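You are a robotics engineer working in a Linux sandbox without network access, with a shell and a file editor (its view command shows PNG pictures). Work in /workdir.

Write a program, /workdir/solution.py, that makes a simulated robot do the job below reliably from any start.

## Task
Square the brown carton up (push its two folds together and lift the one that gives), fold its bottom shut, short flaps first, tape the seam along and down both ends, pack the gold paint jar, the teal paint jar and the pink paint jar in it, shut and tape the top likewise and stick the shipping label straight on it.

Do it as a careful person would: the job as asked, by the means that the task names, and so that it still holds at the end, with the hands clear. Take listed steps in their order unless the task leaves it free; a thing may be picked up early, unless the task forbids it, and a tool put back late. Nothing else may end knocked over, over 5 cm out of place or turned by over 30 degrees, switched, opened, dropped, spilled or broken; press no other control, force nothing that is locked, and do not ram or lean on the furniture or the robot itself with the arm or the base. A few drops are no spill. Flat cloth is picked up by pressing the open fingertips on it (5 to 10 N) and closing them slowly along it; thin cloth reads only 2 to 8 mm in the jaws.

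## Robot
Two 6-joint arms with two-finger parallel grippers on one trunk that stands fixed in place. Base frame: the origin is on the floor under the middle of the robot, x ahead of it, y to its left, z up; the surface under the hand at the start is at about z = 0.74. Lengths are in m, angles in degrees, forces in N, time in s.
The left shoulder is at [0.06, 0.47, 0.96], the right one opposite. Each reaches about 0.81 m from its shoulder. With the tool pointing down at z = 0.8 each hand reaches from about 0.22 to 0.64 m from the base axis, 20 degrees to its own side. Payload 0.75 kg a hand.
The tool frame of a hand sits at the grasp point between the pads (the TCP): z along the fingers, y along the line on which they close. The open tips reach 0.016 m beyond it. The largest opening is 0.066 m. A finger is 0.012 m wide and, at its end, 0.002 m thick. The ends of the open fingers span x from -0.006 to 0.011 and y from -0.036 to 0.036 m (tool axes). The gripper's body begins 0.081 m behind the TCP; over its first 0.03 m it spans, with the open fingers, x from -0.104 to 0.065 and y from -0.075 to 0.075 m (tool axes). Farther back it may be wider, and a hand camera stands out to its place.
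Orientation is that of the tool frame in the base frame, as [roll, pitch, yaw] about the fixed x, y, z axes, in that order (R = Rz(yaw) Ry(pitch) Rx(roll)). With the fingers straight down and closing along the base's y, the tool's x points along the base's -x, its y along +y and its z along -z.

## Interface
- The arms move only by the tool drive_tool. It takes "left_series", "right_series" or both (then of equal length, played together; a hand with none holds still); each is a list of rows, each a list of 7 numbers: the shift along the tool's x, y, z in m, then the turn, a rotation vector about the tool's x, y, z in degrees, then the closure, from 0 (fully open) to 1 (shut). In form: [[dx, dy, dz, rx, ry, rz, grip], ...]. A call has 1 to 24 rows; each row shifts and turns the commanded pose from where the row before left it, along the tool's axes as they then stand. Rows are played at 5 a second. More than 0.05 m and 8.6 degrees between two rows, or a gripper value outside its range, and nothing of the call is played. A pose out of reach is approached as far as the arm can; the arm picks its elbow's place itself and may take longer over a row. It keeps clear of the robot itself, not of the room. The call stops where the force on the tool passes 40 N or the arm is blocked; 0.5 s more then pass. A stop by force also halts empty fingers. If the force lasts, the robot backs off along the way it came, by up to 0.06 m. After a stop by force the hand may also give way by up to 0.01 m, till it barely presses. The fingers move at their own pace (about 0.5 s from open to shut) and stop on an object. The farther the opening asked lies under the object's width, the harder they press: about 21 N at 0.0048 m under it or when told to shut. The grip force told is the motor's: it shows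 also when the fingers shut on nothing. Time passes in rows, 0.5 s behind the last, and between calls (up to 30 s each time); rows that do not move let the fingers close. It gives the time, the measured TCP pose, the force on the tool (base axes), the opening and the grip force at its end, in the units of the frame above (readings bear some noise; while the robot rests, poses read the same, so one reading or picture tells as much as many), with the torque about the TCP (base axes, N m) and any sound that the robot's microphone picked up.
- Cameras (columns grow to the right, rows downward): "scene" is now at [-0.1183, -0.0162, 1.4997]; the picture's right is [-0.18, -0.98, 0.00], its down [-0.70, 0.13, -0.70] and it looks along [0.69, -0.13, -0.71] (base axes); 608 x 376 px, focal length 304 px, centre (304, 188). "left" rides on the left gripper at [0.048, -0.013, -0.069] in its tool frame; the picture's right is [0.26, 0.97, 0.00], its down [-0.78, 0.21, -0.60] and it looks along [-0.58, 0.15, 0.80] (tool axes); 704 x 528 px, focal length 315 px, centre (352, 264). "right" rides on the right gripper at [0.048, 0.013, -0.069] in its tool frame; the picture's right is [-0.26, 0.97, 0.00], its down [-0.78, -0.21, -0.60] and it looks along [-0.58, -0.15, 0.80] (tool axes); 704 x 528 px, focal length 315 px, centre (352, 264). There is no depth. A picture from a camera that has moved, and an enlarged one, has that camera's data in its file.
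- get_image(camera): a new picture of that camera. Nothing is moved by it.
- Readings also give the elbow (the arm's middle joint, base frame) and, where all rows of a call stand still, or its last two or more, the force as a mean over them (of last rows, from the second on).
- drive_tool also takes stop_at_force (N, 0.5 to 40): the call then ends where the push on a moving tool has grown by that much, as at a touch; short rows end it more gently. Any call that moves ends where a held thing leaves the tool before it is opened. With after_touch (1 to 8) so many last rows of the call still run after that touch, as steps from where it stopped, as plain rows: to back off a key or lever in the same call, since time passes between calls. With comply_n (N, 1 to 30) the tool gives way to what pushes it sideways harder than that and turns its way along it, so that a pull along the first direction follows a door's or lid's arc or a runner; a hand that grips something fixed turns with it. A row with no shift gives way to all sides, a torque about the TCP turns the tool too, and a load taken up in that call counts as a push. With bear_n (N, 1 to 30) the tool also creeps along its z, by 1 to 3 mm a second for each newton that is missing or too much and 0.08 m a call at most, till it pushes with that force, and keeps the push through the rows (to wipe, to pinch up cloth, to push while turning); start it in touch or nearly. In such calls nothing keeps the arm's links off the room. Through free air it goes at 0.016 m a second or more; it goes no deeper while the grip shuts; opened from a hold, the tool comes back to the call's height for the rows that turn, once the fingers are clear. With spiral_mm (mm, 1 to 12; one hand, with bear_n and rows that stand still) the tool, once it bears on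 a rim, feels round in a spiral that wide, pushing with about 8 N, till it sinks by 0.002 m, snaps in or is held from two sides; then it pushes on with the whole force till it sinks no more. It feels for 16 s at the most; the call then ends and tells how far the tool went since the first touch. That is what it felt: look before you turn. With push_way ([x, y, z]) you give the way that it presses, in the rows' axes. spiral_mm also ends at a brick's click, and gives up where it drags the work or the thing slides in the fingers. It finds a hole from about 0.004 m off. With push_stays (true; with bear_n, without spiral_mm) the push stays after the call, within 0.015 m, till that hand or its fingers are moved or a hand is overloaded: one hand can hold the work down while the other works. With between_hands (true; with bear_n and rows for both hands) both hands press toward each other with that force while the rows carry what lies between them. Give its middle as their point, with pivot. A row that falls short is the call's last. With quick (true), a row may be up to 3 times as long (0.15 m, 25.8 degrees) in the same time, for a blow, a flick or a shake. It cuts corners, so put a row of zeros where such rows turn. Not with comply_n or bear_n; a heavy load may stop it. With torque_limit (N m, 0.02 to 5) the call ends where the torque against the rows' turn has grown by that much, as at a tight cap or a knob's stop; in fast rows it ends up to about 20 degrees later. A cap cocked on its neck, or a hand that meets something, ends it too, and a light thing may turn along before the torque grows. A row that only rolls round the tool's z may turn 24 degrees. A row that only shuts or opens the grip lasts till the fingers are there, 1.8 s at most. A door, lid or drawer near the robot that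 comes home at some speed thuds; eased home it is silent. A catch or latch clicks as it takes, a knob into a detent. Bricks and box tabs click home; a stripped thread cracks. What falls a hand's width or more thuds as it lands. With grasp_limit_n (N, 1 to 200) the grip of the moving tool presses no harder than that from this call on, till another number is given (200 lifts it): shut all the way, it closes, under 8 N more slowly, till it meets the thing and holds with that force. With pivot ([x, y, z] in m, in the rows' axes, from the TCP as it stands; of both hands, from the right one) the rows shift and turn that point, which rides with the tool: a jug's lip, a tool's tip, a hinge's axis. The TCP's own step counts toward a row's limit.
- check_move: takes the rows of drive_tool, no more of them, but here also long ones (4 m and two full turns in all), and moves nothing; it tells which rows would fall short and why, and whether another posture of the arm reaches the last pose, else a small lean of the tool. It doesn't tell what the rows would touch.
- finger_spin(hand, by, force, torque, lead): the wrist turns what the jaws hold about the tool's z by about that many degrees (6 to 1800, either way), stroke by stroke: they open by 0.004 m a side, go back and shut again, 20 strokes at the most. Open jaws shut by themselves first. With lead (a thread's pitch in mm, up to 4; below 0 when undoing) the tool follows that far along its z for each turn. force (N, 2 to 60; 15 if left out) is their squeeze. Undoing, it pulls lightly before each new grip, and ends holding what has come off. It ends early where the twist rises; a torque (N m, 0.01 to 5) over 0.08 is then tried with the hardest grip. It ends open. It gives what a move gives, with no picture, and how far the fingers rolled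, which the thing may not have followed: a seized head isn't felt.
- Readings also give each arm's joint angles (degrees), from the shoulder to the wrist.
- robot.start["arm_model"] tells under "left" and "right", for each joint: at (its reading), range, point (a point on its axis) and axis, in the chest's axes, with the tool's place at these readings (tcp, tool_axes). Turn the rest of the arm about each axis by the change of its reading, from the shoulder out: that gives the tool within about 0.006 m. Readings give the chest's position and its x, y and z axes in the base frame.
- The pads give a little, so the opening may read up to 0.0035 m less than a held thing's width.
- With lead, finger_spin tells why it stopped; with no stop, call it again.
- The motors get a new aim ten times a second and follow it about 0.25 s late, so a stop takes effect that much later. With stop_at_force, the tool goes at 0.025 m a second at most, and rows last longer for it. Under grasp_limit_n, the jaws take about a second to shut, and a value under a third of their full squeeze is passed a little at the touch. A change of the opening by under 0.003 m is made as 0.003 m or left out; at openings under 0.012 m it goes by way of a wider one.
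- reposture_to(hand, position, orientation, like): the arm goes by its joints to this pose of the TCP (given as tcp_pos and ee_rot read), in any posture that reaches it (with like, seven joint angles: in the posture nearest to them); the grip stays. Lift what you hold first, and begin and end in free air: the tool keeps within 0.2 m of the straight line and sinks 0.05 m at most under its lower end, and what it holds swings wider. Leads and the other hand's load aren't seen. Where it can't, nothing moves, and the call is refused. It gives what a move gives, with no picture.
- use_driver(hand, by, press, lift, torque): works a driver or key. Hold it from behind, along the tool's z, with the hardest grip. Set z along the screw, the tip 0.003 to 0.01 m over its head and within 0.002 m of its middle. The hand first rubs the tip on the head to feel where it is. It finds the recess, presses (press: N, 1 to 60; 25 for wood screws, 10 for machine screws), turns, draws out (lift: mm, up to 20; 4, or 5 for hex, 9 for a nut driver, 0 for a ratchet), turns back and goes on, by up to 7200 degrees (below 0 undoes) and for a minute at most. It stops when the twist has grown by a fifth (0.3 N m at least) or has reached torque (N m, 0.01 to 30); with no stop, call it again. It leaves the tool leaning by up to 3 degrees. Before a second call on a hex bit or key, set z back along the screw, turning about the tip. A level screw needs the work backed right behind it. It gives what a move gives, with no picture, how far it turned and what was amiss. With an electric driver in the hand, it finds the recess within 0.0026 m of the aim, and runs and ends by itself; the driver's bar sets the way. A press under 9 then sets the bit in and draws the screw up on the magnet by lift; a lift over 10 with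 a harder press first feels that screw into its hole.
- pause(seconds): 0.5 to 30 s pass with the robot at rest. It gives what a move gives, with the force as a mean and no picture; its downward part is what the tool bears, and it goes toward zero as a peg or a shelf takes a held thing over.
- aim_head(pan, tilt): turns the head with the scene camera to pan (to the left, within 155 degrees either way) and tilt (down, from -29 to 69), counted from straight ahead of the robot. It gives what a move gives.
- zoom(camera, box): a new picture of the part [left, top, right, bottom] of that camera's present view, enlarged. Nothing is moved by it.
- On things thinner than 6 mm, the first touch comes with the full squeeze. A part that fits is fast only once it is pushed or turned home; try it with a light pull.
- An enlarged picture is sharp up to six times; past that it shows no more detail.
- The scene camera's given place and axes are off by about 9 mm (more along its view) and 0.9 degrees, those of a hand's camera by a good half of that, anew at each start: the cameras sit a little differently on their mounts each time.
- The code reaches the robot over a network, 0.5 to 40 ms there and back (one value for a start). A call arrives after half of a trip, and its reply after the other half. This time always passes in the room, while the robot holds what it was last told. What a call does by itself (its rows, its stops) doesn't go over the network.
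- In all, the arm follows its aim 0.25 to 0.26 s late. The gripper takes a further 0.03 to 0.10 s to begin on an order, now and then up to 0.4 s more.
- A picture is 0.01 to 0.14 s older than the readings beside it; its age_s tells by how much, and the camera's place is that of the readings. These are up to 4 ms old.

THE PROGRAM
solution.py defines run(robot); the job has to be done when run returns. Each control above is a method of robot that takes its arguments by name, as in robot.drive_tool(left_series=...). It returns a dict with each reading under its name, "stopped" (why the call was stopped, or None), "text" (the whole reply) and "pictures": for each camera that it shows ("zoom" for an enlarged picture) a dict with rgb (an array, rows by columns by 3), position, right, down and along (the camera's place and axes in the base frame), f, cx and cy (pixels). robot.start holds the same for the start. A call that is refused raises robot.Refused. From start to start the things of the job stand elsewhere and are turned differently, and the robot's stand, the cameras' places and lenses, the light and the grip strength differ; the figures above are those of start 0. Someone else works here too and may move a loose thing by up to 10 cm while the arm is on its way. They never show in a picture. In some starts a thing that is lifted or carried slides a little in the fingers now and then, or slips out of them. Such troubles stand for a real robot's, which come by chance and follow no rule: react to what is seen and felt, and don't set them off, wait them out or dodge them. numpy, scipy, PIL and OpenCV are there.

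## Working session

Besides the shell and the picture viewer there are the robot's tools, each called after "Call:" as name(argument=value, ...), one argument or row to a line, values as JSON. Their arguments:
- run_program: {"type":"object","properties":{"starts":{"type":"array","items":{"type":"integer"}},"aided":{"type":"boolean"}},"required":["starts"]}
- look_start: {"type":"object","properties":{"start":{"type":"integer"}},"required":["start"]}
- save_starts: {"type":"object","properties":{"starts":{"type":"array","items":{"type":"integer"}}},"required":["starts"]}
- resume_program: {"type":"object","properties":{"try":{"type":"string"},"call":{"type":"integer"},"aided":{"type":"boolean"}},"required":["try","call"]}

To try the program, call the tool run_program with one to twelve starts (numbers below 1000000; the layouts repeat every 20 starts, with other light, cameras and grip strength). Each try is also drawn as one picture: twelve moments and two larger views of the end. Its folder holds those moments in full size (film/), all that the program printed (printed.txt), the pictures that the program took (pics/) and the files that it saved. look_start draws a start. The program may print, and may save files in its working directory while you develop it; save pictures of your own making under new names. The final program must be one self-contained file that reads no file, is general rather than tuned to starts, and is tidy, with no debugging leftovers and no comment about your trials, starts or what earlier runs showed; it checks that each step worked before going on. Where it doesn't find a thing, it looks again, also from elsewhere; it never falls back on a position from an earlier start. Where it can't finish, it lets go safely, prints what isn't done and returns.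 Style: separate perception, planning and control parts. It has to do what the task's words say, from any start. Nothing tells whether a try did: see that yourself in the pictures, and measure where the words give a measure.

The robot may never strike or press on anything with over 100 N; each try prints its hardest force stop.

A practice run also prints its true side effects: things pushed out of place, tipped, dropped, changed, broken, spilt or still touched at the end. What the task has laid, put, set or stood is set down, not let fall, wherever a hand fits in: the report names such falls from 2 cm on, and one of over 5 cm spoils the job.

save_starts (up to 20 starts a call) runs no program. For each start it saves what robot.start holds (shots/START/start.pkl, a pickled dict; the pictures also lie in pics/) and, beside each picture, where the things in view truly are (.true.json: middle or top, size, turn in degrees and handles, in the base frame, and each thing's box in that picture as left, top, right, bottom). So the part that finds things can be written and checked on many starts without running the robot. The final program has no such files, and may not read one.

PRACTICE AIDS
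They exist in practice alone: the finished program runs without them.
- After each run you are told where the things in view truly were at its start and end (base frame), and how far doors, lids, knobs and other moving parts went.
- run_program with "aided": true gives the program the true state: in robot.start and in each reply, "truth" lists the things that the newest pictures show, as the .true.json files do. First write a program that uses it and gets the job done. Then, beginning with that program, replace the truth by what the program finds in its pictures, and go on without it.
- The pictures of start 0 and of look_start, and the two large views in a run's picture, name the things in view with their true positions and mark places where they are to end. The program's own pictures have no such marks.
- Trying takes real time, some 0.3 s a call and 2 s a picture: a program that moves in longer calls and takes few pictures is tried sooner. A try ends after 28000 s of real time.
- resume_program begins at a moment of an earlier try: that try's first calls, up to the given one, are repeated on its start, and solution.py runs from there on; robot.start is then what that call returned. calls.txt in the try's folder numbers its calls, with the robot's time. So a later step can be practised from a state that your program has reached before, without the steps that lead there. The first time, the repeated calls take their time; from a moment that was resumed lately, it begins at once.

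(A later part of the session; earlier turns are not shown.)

```bash
cd /workdir && cat src/c_percept.py
```

```text
# =====================================================================================================
# Perception
# =====================================================================================================

# hue, its tolerance, and the ranges of saturation and of brightness; the table is grey with brightness 1
COLOURS = {
    "card": (31, 13, (0.22, 0.61), (0.15, 9)),
    "tape": (30, 6.5, (0.6, 9), (0.25, 9)),
    "brown": (31, 13, (0.22, 9), (0.15, 9)),
    "gold": (43, 6.5, (0.5, 9), (0.5, 9)),
    "teal": (177, 20, (0.4, 9), (0.3, 9)),
    "pink": (331, 16, (0.42, 9), (0.4, 9)),
    "red": (3, 13, (0.42, 9), (0.3, 9)),
    "vivid": (0, 999, (0.33, 9), (0.25, 9)),
    "white": (0, 999, (-9, 0.15), (1.25, 9)),
    "grey": (0, 999, (-9, 0.13), (0.68, 1.3)),
    "dark": (0, 999, (-9, 0.28), (-9, 0.6)),
}


def ramp(excess, width):
    return np.clip(0.5 + excess / width, 0, 1)


class View:
    """A picture with the camera that took it."""

    def __init__(self, picture, mount=Pose((0, 0, 0)), grey=128.0):
        self.picture = picture
        self.pose = Pose(picture["position"], np.column_stack([picture[k] for k in ("right", "down", "along")])) @ mount
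        self.focal, self.centre = picture["f"], vec(picture["cx"], picture["cy"]) - 0.5
        self.size = vec(*picture["rgb"].shape[1::-1])
        self.grey, self.hsv = grey, None

    def pixels(self, points):
        seen = (np.asarray(points) - self.pose.p) @ self.pose.R
        return self.centre + self.focal * seen[..., :2] / np.maximum(seen[..., 2:], 1e-3)

    def on_level(self, pixels, z):
        """Where the rays through the pixels meet a level."""
        flat = (np.asarray(pixels, float) - self.centre) / self.focal
        rays = np.concatenate([flat, np.ones_like(flat[..., :1])], -1) @ self.pose.R.T
        return self.pose.p + rays * (z - self.pose.p[2]) / rays[..., 2:]

    def scale(self, point):
        """Pixels to a metre at a point."""
        return self.focal / ((np.asarray(point) - self.pose.p) @ self.pose.R[:, 2])

    def colour(self, name):
        """From 0 to 1 for each pixel."""
        if self.hsv is None:
            balanced = cv2.GaussianBlur(np.float32(self.picture["rgb"] / self.grey), (0, 0), 0.7)
            self.hsv = cv2.split(cv2.cvtColor(balanced, cv2.COLOR_RGB2HSV))
        hue, tolerance, *ranges = COLOURS[name]
        match = ramp(tolerance - np.abs(wrap(self.hsv[0] - hue)), 4)
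        for channel, (low, high) in zip(self.hsv[1:], ranges):
            match = match * ramp(np.minimum(channel - low, high - channel), 0.1)
        return np.float32(match)

    def mask(self, shape):
        mask = np.zeros(self.picture["rgb"].shape[:2], np.uint8)
        for part in shape:
            corners = np.int32(np.clip(self.pixels(part), -9000, 9000) * 16)
            cv2.fillConvexPoly(mask, cv2.convexHull(corners), 1, cv2.LINE_8, 4)
        return mask

    def at(self, image, points, outside=0.0):
        """The values of an image of this view at points of the room."""
        return sample(image, self.pixels(points), outside)

    def evidence(self, name):
        """1 where a thing of that colour is, -1 where it is not, 0 where an arm may hide it."""
        return (2 * self.colour(name) - 1) * (1 - self.colour("dark"))


def sample(image, pixels, outside=0.0):
    return ndimage.map_coordinates(image, [pixels[..., 1], pixels[..., 0]], order=1, cval=outside)


def covered(view, evidence, shape):
    mask = view.mask(shape)
    return cv2.mean(evidence, mask)[0] * cv2.countNonZero(mask)


def climb(score, guess, steps, halvings=5):
    """Pattern search for the numbers with the highest score."""
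    best, steps = vec(*guess), vec(*steps)
    top = score(best)
    ways = list(np.eye(len(best)))
    ways += [a + sign * b for k, a in enumerate(ways) for b in ways[:k] for sign in (1, -1)]
    for _ in range(halvings + 1):
        for _ in range(12):
            before = top
            for way in ways:
                for sign in (1, -1):
                    while (tried := score(best + sign * way * steps)) > top:
                        best, top = best + sign * way * steps, tried
            if top == before:
                break
        steps = steps / 2
    return best, top


def filled(view, name, shape):
    """The share of a shape's unhidden part that has the colour."""
    mask = view.mask(shape)
    return cv2.mean(view.colour(name), mask)[0] / max(1e-3, cv2.mean(1 - view.colour("dark") * (1 - view.colour(name)), mask)[0])


# ----- the scene camera's mount and colours -----------------------------------------------------------

def plate_edges():
    """Points on the rear and side edges of the robot's own base plate, and the ways out from them."""
    rear = [((PLATE_REAR, y, PLATE_TOP), (-1, 0, 0)) for y in np.linspace(-0.585, 0.585, 70)]
    sides = [((x, s * PLATE_SIDE, PLATE_TOP), (0, s, 0)) for x in np.linspace(-0.23, -0.08, 25) for s in (1, -1)]
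    return (np.array(column, float) for column in zip(*rear, *sides))


def edges_seen(view, reach):
    """The plate's edge points that show as a step from dark to bright, with their pixels and normals."""
    points, ways = plate_edges()
    pixels = view.pixels(points)
    along = view.pixels(points + 0.001 * np.cross(UP, ways)) - pixels
    along /= np.linalg.norm(along, axis=1, keepdims=True) + 1e-9
    normal = along[:, ::-1] * (-1, 1)
    offsets = np.arange(-reach, reach + 0.1, 0.25)
    across = pixels[:, None] + offsets[:, None] * normal[:, None]
    bright = np.float32(view.picture["rgb"].max(2))
    profile = np.mean([sample(bright, across + k * along[:, None], np.nan) for k in (-1, 0, 1)], 0)
    slope = ndimage.gaussian_filter1d(profile, 3, axis=1, order=1, mode="nearest")
    found = []
    for k in np.flatnonzero(np.isfinite(profile).all(1)):
        peak = slope[k].argmax()
        if 8 <= peak < len(offsets) - 8 and profile[k, peak + 8] > 1.4 * profile[k, peak - 8]:
            before, top, after = slope[k, peak - 1:peak + 2]
            offset = offsets[peak] + 0.125 * (before - after) / (before - 2 * top + after - 1e-9)
            found.append((*points[k], *(pixels[k] + offset * normal[k]), *normal[k]))
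    return np.reshape(found, (-1, 7))


def mount_from(pictures):
    """How the scene camera truly sits on its mount, from pictures of the base plate."""
    usual = vec(0.006, 0.006, 0.009, 0.6, 0.6, 0.6)
    numbers = np.zeros(6)

    def mount(x):
        return Pose(x[:3], turn(x[3:]))

    for reach in (16, 7, 4):
        seen = [edges_seen(View(picture, mount(numbers)), reach * picture["f"] / 250) for picture in pictures]

        def misses(x):
            gaps = [np.sum((View(picture, mount(x)).pixels(rows[:, :3]) - rows[:, 3:5]) * rows[:, 5:], 1)
                    for picture, rows in zip(pictures, seen)]
            return np.concatenate([*gaps, 0.25 * x / usual])

        numbers = optimize.least_squares(misses, numbers, loss="cauchy", f_scale=reach / 10, x_scale=usual).x
    return mount(numbers)


def table_grey(view):
    """The colour of the bare table in this camera."""
    points = block(np.linspace(0.32, 0.6, 15), np.linspace(-0.3, 0.7, 40), (TABLE,))
    colours = np.stack([view.at(np.float32(channel), points) for channel in cv2.split(view.picture["rgb"])], -1)
    return np.median(colours[(colours.min(1) > 0.75 * colours.max(1)) & (colours.max(1) > 0.8 * np.median(colours))], 0)


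# ----- the things -------------------------------------------------------------------------------------

def blobs(view, mask, z, least):
    """The middles, on a level, of the patches of at least that area (m2) over the table; the largest first."""
    _, _, stats, middles = cv2.connectedComponentsWithStats(np.uint8(mask > 0.5))
    found = [(area / view.scale(point) ** 2, point)
             for area, point in zip(stats[1:, cv2.CC_STAT_AREA], view.on_level(middles[1:], z))]
    return [point for area, point in sorted(found, key=lambda blob: -blob[0])
            if area > least and 0.17 < point[0] < 0.8 and abs(point[1]) < 0.9]


def find_jar(view, colour, near=None, foot=TABLE):
    """The foot of the upright jar of that colour, or None. Its label is left out, and its colour must end with it."""
    match, evidence = view.colour(colour), view.evidence(colour)
    top, around = [cylinder(0, 0, 0.023, (0.044, JAR_HEIGHT))], [cylinder(0, 0, 0.035, (-0.004, 0.072))]

    def quality(x):
        jar = Pose((*x, foot))
        inside, ring = view.mask(placed(jar, top)), view.mask(placed(jar, around)) & ~view.mask(placed(jar, JAR))
        return cv2.mean(evidence, inside)[0] - 1.5 * cv2.mean(match, ring)[0]

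    points = blobs(view, match, foot + 0.05, 0.0005)[:4] if near is None else [near]
    fits = [climb(quality, point[:2], (0.008, 0.008), 4) for point in points]
    place, best = max(fits, key=lambda result: result[1], default=(None, 0))
    return Pose((*place, foot)) if best > 0.45 else None


def fit_on_table(view, layers, starts, height=0.0, steps=(0.016, 0.016, 8)):
    """The place and yaw at which the shapes of the layers, each with its evidence, fit best."""
    def score(x):
        return sum(covered(view, evidence, placed(on_table(*x, height), shape)) for evidence, shape in layers)

    rough = max((climb(score, start, steps, 1) for start in starts), key=lambda result: result[1])[0]
    return on_table(*climb(score, rough, np.divide(steps, 4), 3)[0], height)


def find_gun(view):
    """The frame of the tape gun as it lies, or None."""
    rolls = blobs(view, view.colour("tape"), TABLE + 0.04, 0.002)
    starts = [(*(roll - rz(yaw) @ (-0.11, 0.058, 0))[:2], yaw) for roll in rolls[:3] for yaw in (-30, 10, 50)]
    if not starts:
        return None
    body = np.maximum(view.evidence("tape"), view.evidence("red"))
    gun = fit_on_table(view, [(view.evidence("red"), GUN_RED), (body, GUN_ROLL)], starts, GUN_AXIS_HEIGHT)
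    return gun if filled(view, "red", placed(gun, GUN_RED)) > 0.7 else None


def fit_carton(view, evidence, guess, free_skew=False, reach=0.016):
    """The carton that covers the evidence best near a guess, and its score in m2."""
    def carton(x):
        return guess.but(x=x[0], y=x[1], heading=x[2], skew=x[3] if free_skew else guess.skew)

    count = 4 if free_skew else 3
    smooth = cv2.GaussianBlur(evidence, (0, 0), 0.0015 * view.scale(guess.pose.p))
    best, score = climb(lambda x: covered(view, smooth, carton(x).shape), (*guess.place, guess.skew)[:count],
                        (reach, reach, 6, 6)[:count], 4)
    return carton(best), score / view.scale(guess.pose.p) ** 2


def find_carton(view, *guesses):
    """The carton in the state of the guess that fits best, near the guesses or at any patch of card; or None."""
    evidence = view.evidence("brown")
    elsewhere = (point[:2] for point in blobs(view, view.colour("card"), guesses[0].p[2], 0.015)[:3])
    for x, y in (guesses[0].p[:2], *elsewhere):
        fits = [fit_carton(view, evidence, guess.but(x=x, y=y), guess.may_shear) for guess in guesses]
        carton, _ = max(fits, key=lambda fit: fit[1])
        around = view.mask(carton.p + 1.2 * (carton.shape - carton.p)) - view.mask(carton.shape)
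        if filled(view, "brown", carton.shape) > 0.85 and cv2.mean(view.colour("card"), around)[0] < 0.35:
            return carton
    return None


def bare_table(view, spot):
    return filled(view, "grey", [cylinder(spot[0], spot[1], 0.05, (TABLE,))])


def cloths(view):
    """The rough bulk of each brightly coloured thing on the table."""
    vivid = np.uint8(view.colour("vivid") * (1 - view.colour("brown")) > 0.5)
    shape = []
    for outline in cv2.findContours(vivid, cv2.RETR_EXTERNAL, cv2.CHAIN_APPROX_SIMPLE)[0]:
        points = view.on_level(cv2.convexHull(outline)[:, 0], TABLE + 0.02)
        middle = points.mean(0)
        if cv2.contourArea(outline) > 0.007 * view.scale(middle) ** 2 and 0.2 < middle[0] < 0.8:
            shape.append(points + 0.03 * UP)
    return shape


def paper(view):
    """White paper, its print included."""
    size = 2 * int(0.006 * view.scale((0.5, 0, TABLE))) + 1
    closed = cv2.morphologyEx(np.uint8(view.colour("white") > 0.5), cv2.MORPH_CLOSE, np.ones((size, size)))
    return np.maximum(view.colour("white"), np.float32(cv2.erode(np.uint8(ndimage.binary_fill_holes(closed)), None)))


def find_label(view, z, yaws=(-25, 0, 25), near=None):
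    """The frame of the label where it lies level, x along it, or None."""
    sheet = paper(view)
    best, found = 0.6, None
    for middle in blobs(view, sheet, z, 0.003)[:5]:
        if near is not None and norm(middle[:2] - near[:2]) > 0.12:
            continue
        label = fit_on_table(view, [(2 * sheet - 1, LABEL)], [(*middle[:2], yaw) for yaw in yaws], z - TABLE, (0.008, 0.008, 8))
        inside = view.mask(placed(label, LABEL))
        ring = view.mask(placed(label, [LABEL[0] * 1.3])) - inside
        quality = cv2.mean(sheet, inside)[0] - cv2.mean(sheet, ring)[0]
        if quality > best:
            best, found = quality, label
    return found


def find_leaflet(view):
    """The middle of the foot of the leaflet that stands behind the work, x toward its back, or None."""
    sheet = paper(view)
    middles = blobs(view, sheet, TABLE + 0.13, 0.03)
    starts = [(middle[0] - 0.067, middle[1], 0) for middle in middles if abs(middle[1]) < 0.5]
    return fit_on_table(view, [(2 * sheet - 1, LEAFLET)], starts) if starts else None


def find_table_edge(view):
    """How far ahead the table begins."""
    xs = np.arange(0.2, 0.36, 0.004)
    top = np.maximum(view.colour("grey"), view.colour("white"))
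    bare = np.array([np.quantile(view.at(top, block((x,), np.linspace(-0.45, 0.45, 60), (TABLE,))), 0.8) for x in xs])
    return xs[np.flatnonzero(np.r_[True, bare[1:] < 0.7])[-1]]


class Eyes:
    """Takes the pictures."""

    HEAD, NECK = vec(-0.207, 0, 1.49), 0.083
    SECTORS = ((0, 52), (-30, 52), (30, 52))

    def __init__(self, robot):
        self.robot, self.mount, self.grey, self.last = robot, Pose((0, 0, 0)), 128.0, None

    def picture(self, camera):
        return self.robot.get_image(camera=camera)["pictures"][camera]

    def wide(self, pan, tilt):
        self.robot.aim_head(pan=pan, tilt=tilt)
        self.last = View(self.picture("scene"), self.mount, self.grey)
        return self.last

    def calibrate(self):
        self.mount = mount_from([self.wide(pan, 66).picture for pan in (-130, -70, 70, 130)])
        self.grey = table_grey(self.wide(*self.SECTORS[0]))
        return View(self.last.picture, self.mount, self.grey)

    def close_up(self, point, radius):
        """An enlarged view of what lies within the radius of the point."""
        way = point - self.HEAD
        out = norm(way[:2]) - self.NECK
        self.robot.aim_head(pan=float(atan(way[1], way[0])), tilt=float(min(69, atan(-way[2], out))))
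        middle = self.last.size / 2
        half = middle * min(1, radius * self.last.focal / np.hypot(out, way[2]) / middle[1])
        box = [int(round(edge)) for edge in (*(middle - half), *(middle + half))]
        return View(self.robot.zoom(camera="scene", box=box)["pictures"]["zoom"], self.mount, self.grey)

    def from_hand(self, hand):
        picture = self.picture(hand)
        return View(picture, grey=table_grey(View(picture)))

    def find(self, finder, radius, near=None):
        """What the finder makes of a close look: near a point first, then wherever a wide look shows the thing."""
        found = None if near is None else finder(self.close_up(near, radius))
        if found is not None and norm((found.p - near)[:2]) < radius / 3:
            return found
        for sector in self.SECTORS:
            found = found or finder(self.wide(*sector))
            if found is not None and (found := finder(self.close_up(found.p, radius))) is not None:
                return found
        return None
```

```bash
cd /workdir && cat src/d_plan.py
```

```text
# =====================================================================================================
# Planning
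# =====================================================================================================

DOWN = axes(-UP, y=(0, 1, 0))
FINGERTIP = vec(0.002, 0, 0.016)


def aimed(azimuth, tilt):
    """Fingers down, and tilted to point toward the azimuth."""
    return rz(azimuth) @ ry(-tilt) @ DOWN


def tip_at(point, R):
    """The tool's pose that puts the middle of the fingertips at the point."""
    return Pose(np.asarray(point) - R @ FINGERTIP, R)


def bearing(hand, point):
    return atan(*(point - shoulder(hand))[1::-1])


def stretch(hand, pose):
    return norm(pose @ (0, 0, -HAND) - shoulder(hand))


def eased(hand, pose, limit=0.58):
    """The pose, leant about the fingertips toward the shoulder as far as the arm's reach needs it."""
    tip = pose @ FINGERTIP
    axis = unit(np.cross(-pose.R[:, 2], shoulder(hand) - tip))
    leant = (tip_at(tip, turn(degrees * axis) @ pose.R) for degrees in range(0, 46, 3))
    return min(leant, key=lambda each: max(stretch(hand, each), limit))


# ----- where the hands go at the carton ---------------------------------------------------------------

FOLD_TILT = {"left": 36, "right": 33}
LEANING_SKEW, HELD_SKEW, HANGING_SKEW, OVERBENT_SKEW = 37.0, 15.0, 28.0, -60.0


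def at_fold(floor, hand, y, z, tilt=None):
    """The shut fingers beside the lying carton, their thin edge along its fold."""
    tilt = FOLD_TILT[hand] if tilt is None else tilt
    return floor @ tip_at((0, y, z), axes((0, -SIDE[hand] * sin(tilt), -cos(tilt)), x=(-1, 0, 0)))


def fold_y(hand):
    return LENGTH / 2 if hand == "left" else -LENGTH / 2 - WIDTH


def beside_fold(floor, hand, gap, z, tilt=None):
    return at_fold(floor, hand, fold_y(hand) + SIDE[hand] * gap, z, tilt)


def on_arc(floor, angle, push=0.0, inward=0.0, z=0.007):
    """The right hand in the fold that rises."""
    radius = WIDTH - inward
    return at_fold(floor, "right", -LENGTH / 2 - 0.002 - radius * cos(angle) + push, z + radius * sin(angle))


def raising(floor, angle, along, z=0.0):
    """The left hand in its fold, which it lifts along the wall's slope."""
    point = LENGTH / 2 + 0.0015 - along * cos(angle) + 0.002 * sin(angle), z + along * sin(angle)
    return at_fold(floor, "left", *point, tilt=np.interp(along, (0, 0.015, 0.035, 0.06), (36, 42, 50, 58)))


def pinch(carton, hand, out, back=0.0, tilt=None, slant=0.0, aside=0.0, deep=0.02):
    """The grip on the edge of a short flap that is bent out. The hand tilts outward and slants along the edge."""
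    s, tilt = SIDE[hand], out if tilt is None else tilt
    edge = carton.hinge("short", hand) @ Pose((0, 0, 0), rx(-out)) @ Pose((s * aside, 0, FLAP), rx(out - tilt))
    z = vec(-s * sin(slant), 0, -cos(slant))
    return edge @ Pose((deep - back) * z, axes(z, y=(0, s, 0)))


def by_short_flap(carton, hand, out, back=0.0, tilt=None):
    """The grip by which the standing carton is carried."""
    return pinch(carton, hand, out, back, tilt, slant=0 if hand == "left" else -18)


def standing_up(lying, standing, slant):
    """The left hand's ways to the lying carton's near flap and round with it. Its grip takes out some skew."""
    def grip(carton, out, back=0.0):
        return pinch(carton, "left", out, back, slant=slant, aside=0.058 - 0.011 / cos(slant), deep=0.03)

    cartons = turning(lying.but(skew=min(lying.skew, HELD_SKEW)), standing)
    return ([Pose(grip(lying, 0, back).p, grip(cartons[0], 0).R) for back in (0.06, 0.035, 0)],
            [grip(carton, 1.5 * k).shifted(0, 0, up) for k, (carton, up) in
             enumerate(zip(cartons, (0.01, 0.025, 0.03, 0.03, 0.03, 0.03, 0.022)))])


def turning(first, last, count=6):
    return [first.toward(last, k / count) for k in range(count + 1)]


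PUSHING_GAP = 0.045


def astride(carton, hand, y, z, lean=0.0):
    """The open jaws astride a short wall and its flap; the hand's cameras stay above the long flaps."""
    return carton.hinge("short", hand) @ tip_at((-0.018, y, z), rx(-lean) @ axes((-sin(12), 0, -cos(12)), x=(1, 0, 0)))


def push_short(carton, hand, angle, up=0.0, lean=23.0):
    """The outer finger's pad on a short flap that is folded in by the angle. The pad keeps the walls from giving way."""
    pad = rx(angle) @ (0, CARD / 2, 0.05)
    return astride(carton, hand, pad[1] - PUSHING_GAP / 2 * cos(lean), pad[2] + PUSHING_GAP / 2 * sin(lean) + up, lean)


HOLD_AT, HOLDING_GAP = -0.045, 0.048
# The angles through which the far and the near long flap go together; the near one passes under the left hand.
LONG_FOLDS = ((0, 0), (10, 12), (20, 30), (27, 50), (34, 70), (45, 85), (60, 90), (75, 90), (90, 90))


def on_seam(carton, across, z):
    """The left hand over the seam, its jaws across it."""
    rim = carton.rim
    R = eased("left", tip_at(rim @ (HOLD_AT, 0, -0.013), aimed(rim.yaw - 22, 30)), 0.575).R
    return tip_at(rim @ (HOLD_AT, across, z), R)


def push_long(carton, hand, angle, up=0.0):
    """The outer finger's pad on a long flap that is folded in by the angle. It drags down, which keeps the carton in place."""
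    hinge = carton.hinge("long", hand)
    if hand == "left":
        R, along = on_seam(carton, 0, 0).R, HOLD_AT
    else:
        R, along = hinge.R @ rz(28) @ axes((0, -sin(41), -cos(41)), x=(1, 0, 0)), -HOLD_AT - 0.055
    pad = hinge @ (rx(angle) @ (along, CARD / 2, np.interp(angle, (0, 35), (0.055, 0.05))) + up * UP)
    return tip_at(pad - np.sign(R[:, 1] @ hinge.R[:, 1]) * R[:, 1] * HOLDING_GAP / 2, R)


def beside_seam(carton, along, across, z):
    """The left hand on its flap, leaning out of the tape gun's way."""
    return carton.rim @ tip_at((along, across, z), rx(-45) @ aimed(0, 10))


def hug(carton, hand, slope, gap, lift=0.0):
    """The open fingertips on a short wall, for the quarter turn from upside down to lying; half way they slope so far down."""
    out, down = vec(-SIDE[hand], 0, 0), unit((0, -1, 1))
    R = axes(down * sin(slope) - out * cos(slope), x=down + out)
    return (carton.pose @ Pose(out * (LENGTH / 2 + CARD + gap) - R @ (-0.006, 0, 0.016), R)).shifted(0, 0, lift)


# ----- the jars ---------------------------------------------------------------------------------------

JAR_GRIP = 0.061
# Where each jar is let down and where it ends, along and across the seam, and the hand's azimuth and tilt.
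BERTHS = (((0, 0.036), (-0.002, 0.053), 0, 15), ((0, -0.036), (-0.002, -0.053), 180, 15), ((0.024, 0), (0.006, 0), 180, 8))


def jar_grip(foot, azimuth, tilt, up=0.0):
    return Pose(foot + (JAR_GRIP + up) * UP, aimed(azimuth, tilt))


def tilt_for(hand, *feet):
    """The least tilt with which the hand reaches jars at these places."""
    return min(range(0, 46, 5), key=lambda tilt: max(
        0.575, *(stretch(hand, jar_grip(foot, bearing(hand, foot), tilt, up)) for foot in feet for up in (0, 0.09))))


def in_berth(carton, berth, spot, up):
    floor = carton.pose @ (*spot, 0)
    return jar_grip(vec(*floor[:2], TABLE + CARD), carton.heading + berth[2], berth[3], up)


# ----- the tape gun -----------------------------------------------------------------------------------

def handle_grip(pitch, along=-0.197, across=0.0315, up=-0.006):
    """The tool in the gun's frame."""
    return Pose((along, across, up), axes((sin(pitch), 0, -cos(pitch)), y=(0, -1, 0)))


# The gun is taken at 35 degrees, and swings down in the jaws till it rests against the hand.
TAKING_GRIP, WORKING_GRIP = handle_grip(35), handle_grip(49, -0.205, 0.035, -0.008)


def gun_pickup(gun, askew=16):
    """The ways down to the handle, up with the gun on its nose, and round till its roll faces the work.

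    The hand keeps askew to the arm by that much, so that the wrist is never straight.
    """
    grip = gun @ TAKING_GRIP.p
    yaw = max(gun.yaw, bearing("right", grip) + askew)

    def at(pitch, swing=0.0, up=0.0, lag=0.0):
        nose = rz(yaw + swing) @ ry(pitch) @ (vec(0.012, 0.0315, -GUN_AXIS_HEIGHT) - TAKING_GRIP.p)
        return Pose((*grip[:2], TABLE - nose[2] + up), rz(yaw + swing) @ ry(lag) @ TAKING_GRIP.R)

    return ([at(0, up=0.065), at(0)], [at(pitch, pitch / 2) for pitch in (10, 20, 30, 34)],
            [at(pitch, swing, up, pitch - 26) for pitch, swing, up in
             ((50, 35, 0.05), (65, 70, 0.1), (65, 100, 0.14), (65, 130, 0.14))])


def roller_at(carton, along, z, lean, across=0.0):
    """The gun's frame with the roller over the seam; the handle leans toward the robot."""
    return carton.rim @ Pose((along, across, z), ry(-lean) @ np.column_stack([(0, 0, -1), (1, 0, 0), (0, -1, 0)]))


TAPE_ROUTE = ((0.17, 0.03, -10), (0.15, -0.025, -25), (0.11, -0.025, -25), (0.1, 0.035, 8), (0.1, 0.01, 8),
              (-0.095, 0.01, 8), (-0.138, 0.025, 50), (-0.135, -0.015, 68), (-0.12, -0.045, 66), (-0.16, 0.06, 15))


# ----- the label --------------------------------------------------------------------------------------

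LABEL_PINCH = -0.04


def label_grip(label, tilt, along=0.0, up=0.0, back=0.0, azimuth=0.0):
    """The jaws above and below the label's near end."""
    R = rz(azimuth) @ ry(tilt) @ axes((1, 0, 0), y=UP)
    return label @ Pose(vec(LABEL_PINCH + along, 0, up) - R @ (FINGERTIP + (0, 0, back)), R)


def label_place(carton):
    """On the left half of the top, lying along the seam."""
    return carton.rim @ Pose((0, 0.031, 0.002))


def on_label(label, along, across, z):
    return label @ tip_at((along, across, z), rz(135) @ aimed(0, 25))


# ----- room to move -----------------------------------------------------------------------------------

# Balls (x, y, z, radius) that fill a hand, in its tool frame, and the tape gun, in its own.
HAND_BALLS = np.array([(0, 0.057, -0.092, 0.02), (0, -0.057, -0.092, 0.02), (0, 0.025, -0.098, 0.028),
                       (0, -0.025, -0.098, 0.028), (-0.082, 0, -0.108, 0.03), (-0.045, 0, -0.11, 0.026),
                       (0.052, 0.013, -0.072, 0.014), (0.052, -0.013, -0.072, 0.014), (0, 0, -0.14, 0.035),
                       (0, 0, -0.2, 0.045), (0.002, 0, -0.045, 0.022), (0.002, 0, -0.015, 0.012), (0.002, 0, 0.01, 0.004)])
GUN_BALLS = np.array([(-0.108 + 0.028 * cos(a), 0.06 + 0.028 * sin(a), 0, 0.031) for a in range(0, 360, 60)]
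                     + [(x, 0.033, 0, 0.019) for x in (-0.18, -0.23, -0.275)] + [(0, 0, z, 0.015) for z in (-0.015, 0.015)])


def balls_at(pose, balls):
    return np.column_stack([pose @ balls[:, :3], balls[:, 3]])


def arm_balls(hand, pose, joints):
    """The hand and the forearm."""
    wrist = pose @ (0, 0, -HAND)
    elbow = shoulder(hand) + rz(-SIDE[hand] * joints[0]) @ ry(joints[1] + ELBOW_OFFSET) @ UP * UPPER_ARM
    forearm = [(*(wrist + share * (elbow - wrist)), 0.035) for share in (0.25, 0.5)]
    return np.vstack([balls_at(pose, HAND_BALLS), forearm])


def carton_balls(carton):
    corners = carton.shape[:, [0, 1, 4, 5]]
    points = np.concatenate([corners, (corners + corners[:, [2, 3, 0, 1]]) / 2]).reshape(-1, 3)
    return np.column_stack([points, np.zeros(len(points))])


def shortfall(have, comfortable):
    return np.maximum(0.0, 1 - have / comfortable) ** 2


class Room:
    """What stands about on the table, as columns, and how hard it makes a move."""

    CELL, CORNER, CELLS = 0.008, vec(0.0, -0.9, TABLE), (110, 230, 40)

    def __init__(self, shape, table_edge):
        self.table_edge = table_edge
        heights = np.zeros(self.CELLS[:2], np.float32)
        for part in sorted(PLATE + list(shape), key=lambda part: part[:, 2].max()):
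            corners = np.int32((part[:, 1::-1] - self.CORNER[1::-1]) / self.CELL * 16)
            cv2.fillConvexPoly(heights, cv2.convexHull(corners), part[:, 2].max() - TABLE, cv2.LINE_8, 4)
        solid = np.arange(self.CELLS[2]) * self.CELL < heights[..., None]
        self.distance = (ndimage.distance_transform_edt(~solid) - ndimage.distance_transform_edt(solid)) * self.CELL

    def gap(self, balls):
        cells = ((balls[:, :3] - self.CORNER) / self.CELL).T
        return (ndimage.map_coordinates(self.distance, cells, order=1, mode="nearest") - balls[:, 3]).min()

    def carton_strain(self, *cartons):
        """About 1 where the carton touches something or comes near to falling off the table."""
        return max(shortfall(self.gap(carton_balls(carton)), 0.025) + shortfall(carton.x - self.table_edge - 0.065, 0.025)
                   for carton in cartons)

    def strain(self, hand, poses, grip=None, comfortable=0.025):
        """About 1 where the arm, going through the poses, touches something or is at the end of its reach or a joint."""
        options = postures(hand, poses)
        balls = [arm_balls(hand, pose, joints) for pose, joints in zip(poses, options[0])]
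        balls += [balls_at(pose @ grip.inverse(), GUN_BALLS) for pose in poses if grip is not None]
        return (shortfall(self.gap(np.vstack(balls)), comfortable)
                + shortfall(0.602 - max(stretch(hand, pose) for pose in poses), 0.025)
                + shortfall(max(map(joint_spare, options)), 12) + shortfall(least_bend(options[0]), 15))

    def both(self, way):
        return sum(self.strain(hand, way(hand)) for hand in HANDS)


def easiest(strain, usual, steps, *others):
    """The numbers near the usual ones with the least strain; the search also sets out from the others."""
    def score(x):
        return -strain(x) - 0.004 * np.sum(((x - usual) / steps) ** 2)

    return max((climb(score, start, steps, 2) for start in (usual, *others)), key=lambda result: result[1])[0]


# ----- the ways to and from the work ------------------------------------------------------------------

CLEAR_HEIGHT = 1.03
PARKED = vec(-45, -20, 85)


def raised(hand, joints):
    """The joints that hold the hand as these do, but above everything on the table."""
    pose = tool_at(hand, joints)
    balls = balls_at(pose, HAND_BALLS)
    pose = pose.shifted(0, 0, max(0.0, CLEAR_HEIGHT - (balls[:, 2] - balls[:, 3]).min()))
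    wrist = pose @ (0, 0, -HAND) - shoulder(hand)
    excess = norm(wrist[:2]) - np.sqrt(0.575 ** 2 - wrist[2] ** 2)
    pose = pose.shifted(-unit(wrist * (1, 1, 0)) * max(0.0, excess))
    return np.clip(joints_near(hand, pose, joints), JOINT_RANGE[:, 0] + 3, JOINT_RANGE[:, 1] - 3)


def way_out(hand, joints):
    """Up, and out to the side, where the arm hides nothing."""
    up = raised(hand, joints)
    return [up, np.r_[PARKED, up[3:]]]


def rows_between(hand, first, last, pace):
    """How many rows it takes to turn the joints evenly from the first to the last."""
    poses = [tool_at(hand, first + k / 8 * (last - first)) for k in range(9)]
    steps = [before.inverse() @ after for before, after in zip(poses, poses[1:])]
    return int(max(np.abs(last - first).max() / 9, *(8 * max(norm(s.p) / 0.042, norm(turn_of(s.R)) / 7.5) for s in steps)) / pace) + 1


def posture_for(hand, path):
    """Joints for the first pose from which the path can be played, with the forearm twisted little if that will do."""
    return max(postures(hand, between(path)), key=lambda joints: min(joint_spare(joints), 20) - abs(joints[0, 3]) / 30)[0]


def way_in(hand, path):
    """From the side to the first pose of a path."""
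    joints = posture_for(hand, path)
    return way_out(hand, joints)[::-1] + [joints]


# ----- the places at which the work is done -----------------------------------------------------------

def plan_parking(room, bare, foot):
    """The nearest spot out of the work's way for a jar; bare tells how much of a spot's ground is bare table."""
    spots = [vec(x, y, TABLE) for x in np.arange(room.table_edge + 0.06, 0.5, 0.02) for y in np.arange(0.3, 0.8, 0.02)]
    free = [spot for spot in spots if room.gap(np.array([(*spot[:2], TABLE + 0.03, 0)])) > 0.075 and bare(spot) > 0.9]
    return min(free, key=lambda spot: norm(spot - foot) + abs(spot[0] - 0.36), default=None)


def reaching_strain(room, lying):
    return min(room.strain("left", standing_up(lying, lying, slant)[0]) for slant in (45, 57))


def opening_strain(room, flat, along):
    floor = flat.floor @ Pose((along, 0, 0))
    ways = {"left": [beside_fold(floor, "left", 0.018, 0), raising(floor, 80, 0.035), raising(floor, 115, 0.06)],
            "right": [beside_fold(floor, "right", 0.018, 0), on_arc(floor, 60), on_arc(floor, 115)]}
    return (room.carton_strain(flat, flat.skewed(-26.0)) + room.both(ways.get) + shortfall(0.045 - abs(along), 0.035)
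            + reaching_strain(room, flat.skewed(LEANING_SKEW)))


def plan_opening(room, flat):
    """Where the flat carton is opened, which is where it lies if that will do, and how far along the folds."""
    along = easiest(lambda x: opening_strain(room, flat, x[0]), vec(0), vec(0.01))[0]
    if opening_strain(room, flat, along) < 0.15:
        return flat, along
    best = easiest(lambda x: opening_strain(room, flat.at(x), x[3]), vec(*flat.place, 0), vec(0.02, 0.04, 8, 0.01),
                   vec(max(0.35, room.table_edge + 0.12), max(flat.y, -0.17), 0, 0))
    return flat.at(best), best[3]


def sliding_strain(room, flat, goal, tilts, along):
    floors = [carton.floor @ Pose((along, 0, 0)) for carton in (flat, goal)]
    return shortfall(0.1 - abs(along), 0.04) + sum(
        room.strain(hand, [beside_fold(floor, hand, 0.016, 0, tilt) for floor in floors]) for hand, tilt in zip(HANDS, tilts))


def plan_sliding(room, flat, goal):
    """The two hands' tilts, and their place along the folds."""
    *tilts, along = easiest(lambda x: sliding_strain(room, flat, goal, x[:2], x[2]), vec(22, 22, 0), vec(5, 5, 0.02))
    return dict(zip(HANDS, tilts)), along


def carrying_strain(room, carton):
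    return room.both(lambda hand: [by_short_flap(carton, hand, 10, 0.045)])


def standing_strain(room, lying, standing, slant):
    return (room.carton_strain(*turning(lying, standing, 3))
            + room.strain("left", sum(standing_up(lying, standing, slant), [])) + carrying_strain(room, standing)
            + (0 if lying.is_tube else packing_strain(room, standing)))


def plan_standing(room, lying):
    """Where the lying carton is stood up, and the hand's slant for it."""
    standing = lying.but(roll=STANDING, skew=HANGING_SKEW if lying.is_tube else lying.skew)
    usual = vec(0.36, -0.02, 25, 45) if lying.is_tube else vec(0.37, 0.03, 10, 45)
    best = easiest(lambda x: standing_strain(room, lying, standing.at(x), x[3]), usual, vec(0.015, 0.03, 6, 3))
    return standing.at(best), best[3]


def plan_overbending(room, carton, skew):
    """Where the carton is bent to that skew."""
    bent = carton.but(skew=skew)
    return bent.at(easiest(lambda x: room.carton_strain(bent.at(x)) + carrying_strain(room, bent.at(x)),
                           vec(0.37, -0.05, 25 + skew / 2), vec(0.015, 0.03, 6)))


def taping_strain(room, carton):
    shut = carton.but(flaps=FLAPS_SHUT)
    left = [on_seam(shut, 0, -0.013), push_long(carton, "left", -18, 0.045), beside_seam(shut, 0, 0.05, 0)]
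    right = [push_long(carton, "right", -18, 0.045), push_long(carton, "right", 90)]
    return (room.carton_strain(carton) + room.strain("left", left) + room.strain("right", right)
            + room.strain("right", [roller_at(shut, *point) @ WORKING_GRIP for point in TAPE_ROUTE], WORKING_GRIP)
            + carrying_strain(room, carton)
            + room.both(lambda hand: [push_short(carton, hand, -15, 0.04), push_short(carton, hand, 115)])
            + room.both(lambda hand: [astride(carton, hand, -0.015, z) for z in (0.055, -0.025)]))


def hug_strain(room, first, last, slopes):
    way = turning(first, last, 4)
    return room.carton_strain(*way) + sum(
        room.strain(hand, [hug(step, hand, slope, gap, lift) for step, gap, lift in
                           zip(way, (0.035, 0, 0, 0, 0.035), (0, 0.022, 0.022, 0.022, 0))])
        for hand, slope in zip(HANDS, slopes))


def lying_after(taped):
    """The carton with its taped end up, told from its open end."""
    return taped.but(roll=UPSIDE_DOWN, skew=-taped.skew, flaps=FLAPS_OPEN, other_flaps=FLAPS_SHUT)


def plan_taping(room, carton):
    """Where the standing carton is shut and taped."""
    def strain(x):
        tipping = room.both(lambda hand: [hug(lying_after(carton.at(x)), hand, 42, 0.035)])
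        return taping_strain(room, carton.at(x)) + (tipping if carton.is_tube else 0)

    return carton.at(easiest(strain, vec(0.385, -0.11, 52), vec(0.015, 0.03, 5)))


def packing_strain(room, carton):
    return sum(room.strain("left", [in_berth(carton, berth, berth[0], 0.19), in_berth(carton, berth, berth[1], 0)])
               for berth in BERTHS)


def plan_jar_azimuth(room, carton, berth, foot):
    """The hand's azimuth at the jar, from which it gets to the berth within its joints' range."""
    def strain(azimuth):
        way = [jar_grip(foot, azimuth, berth[3], up) for up in (0, 0.19)] + [in_berth(carton, berth, berth[0], 0.19)]
        return room.strain("left", between(way, 0.1, 30)) + 0.05 * (wrap(azimuth - carton.heading - berth[2]) / 180) ** 2

    return min(range(-180, 180, 15), key=strain)


def plan_hug(room, carton):
    """Where the upside-down carton is laid on its side, and the two hands' slopes for it."""
    lying = carton.but(roll=LYING)

    def strain(x):
        return hug_strain(room, carton, lying.at(x), x[3:]) + reaching_strain(room, lying.at(x))

    best = max((easiest(strain, vec(0.4, -0.03, 10, slope, 42), vec(0.015, 0.04, 8, 3, 3)) for slope in (32, 48)),
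               key=lambda x: -strain(x))
    return lying.at(best), dict(zip(HANDS, best[3:]))


def label_route(label, tilt, azimuth):
    return [label_grip(label, tilt, back=0.04, azimuth=azimuth), label_grip(label, tilt, azimuth=azimuth),
            label_grip(label, tilt, -0.06, 0.04, azimuth=azimuth)]


def plan_label(room, label):
    """The hand's tilt and azimuth for taking the label, and the strain of it."""
    def strain(x):
        return room.strain("left", label_route(label, *x), comfortable=0.015)

    best = easiest(strain, vec(15, 0), vec(3, 4))
    return best, strain(best)
```

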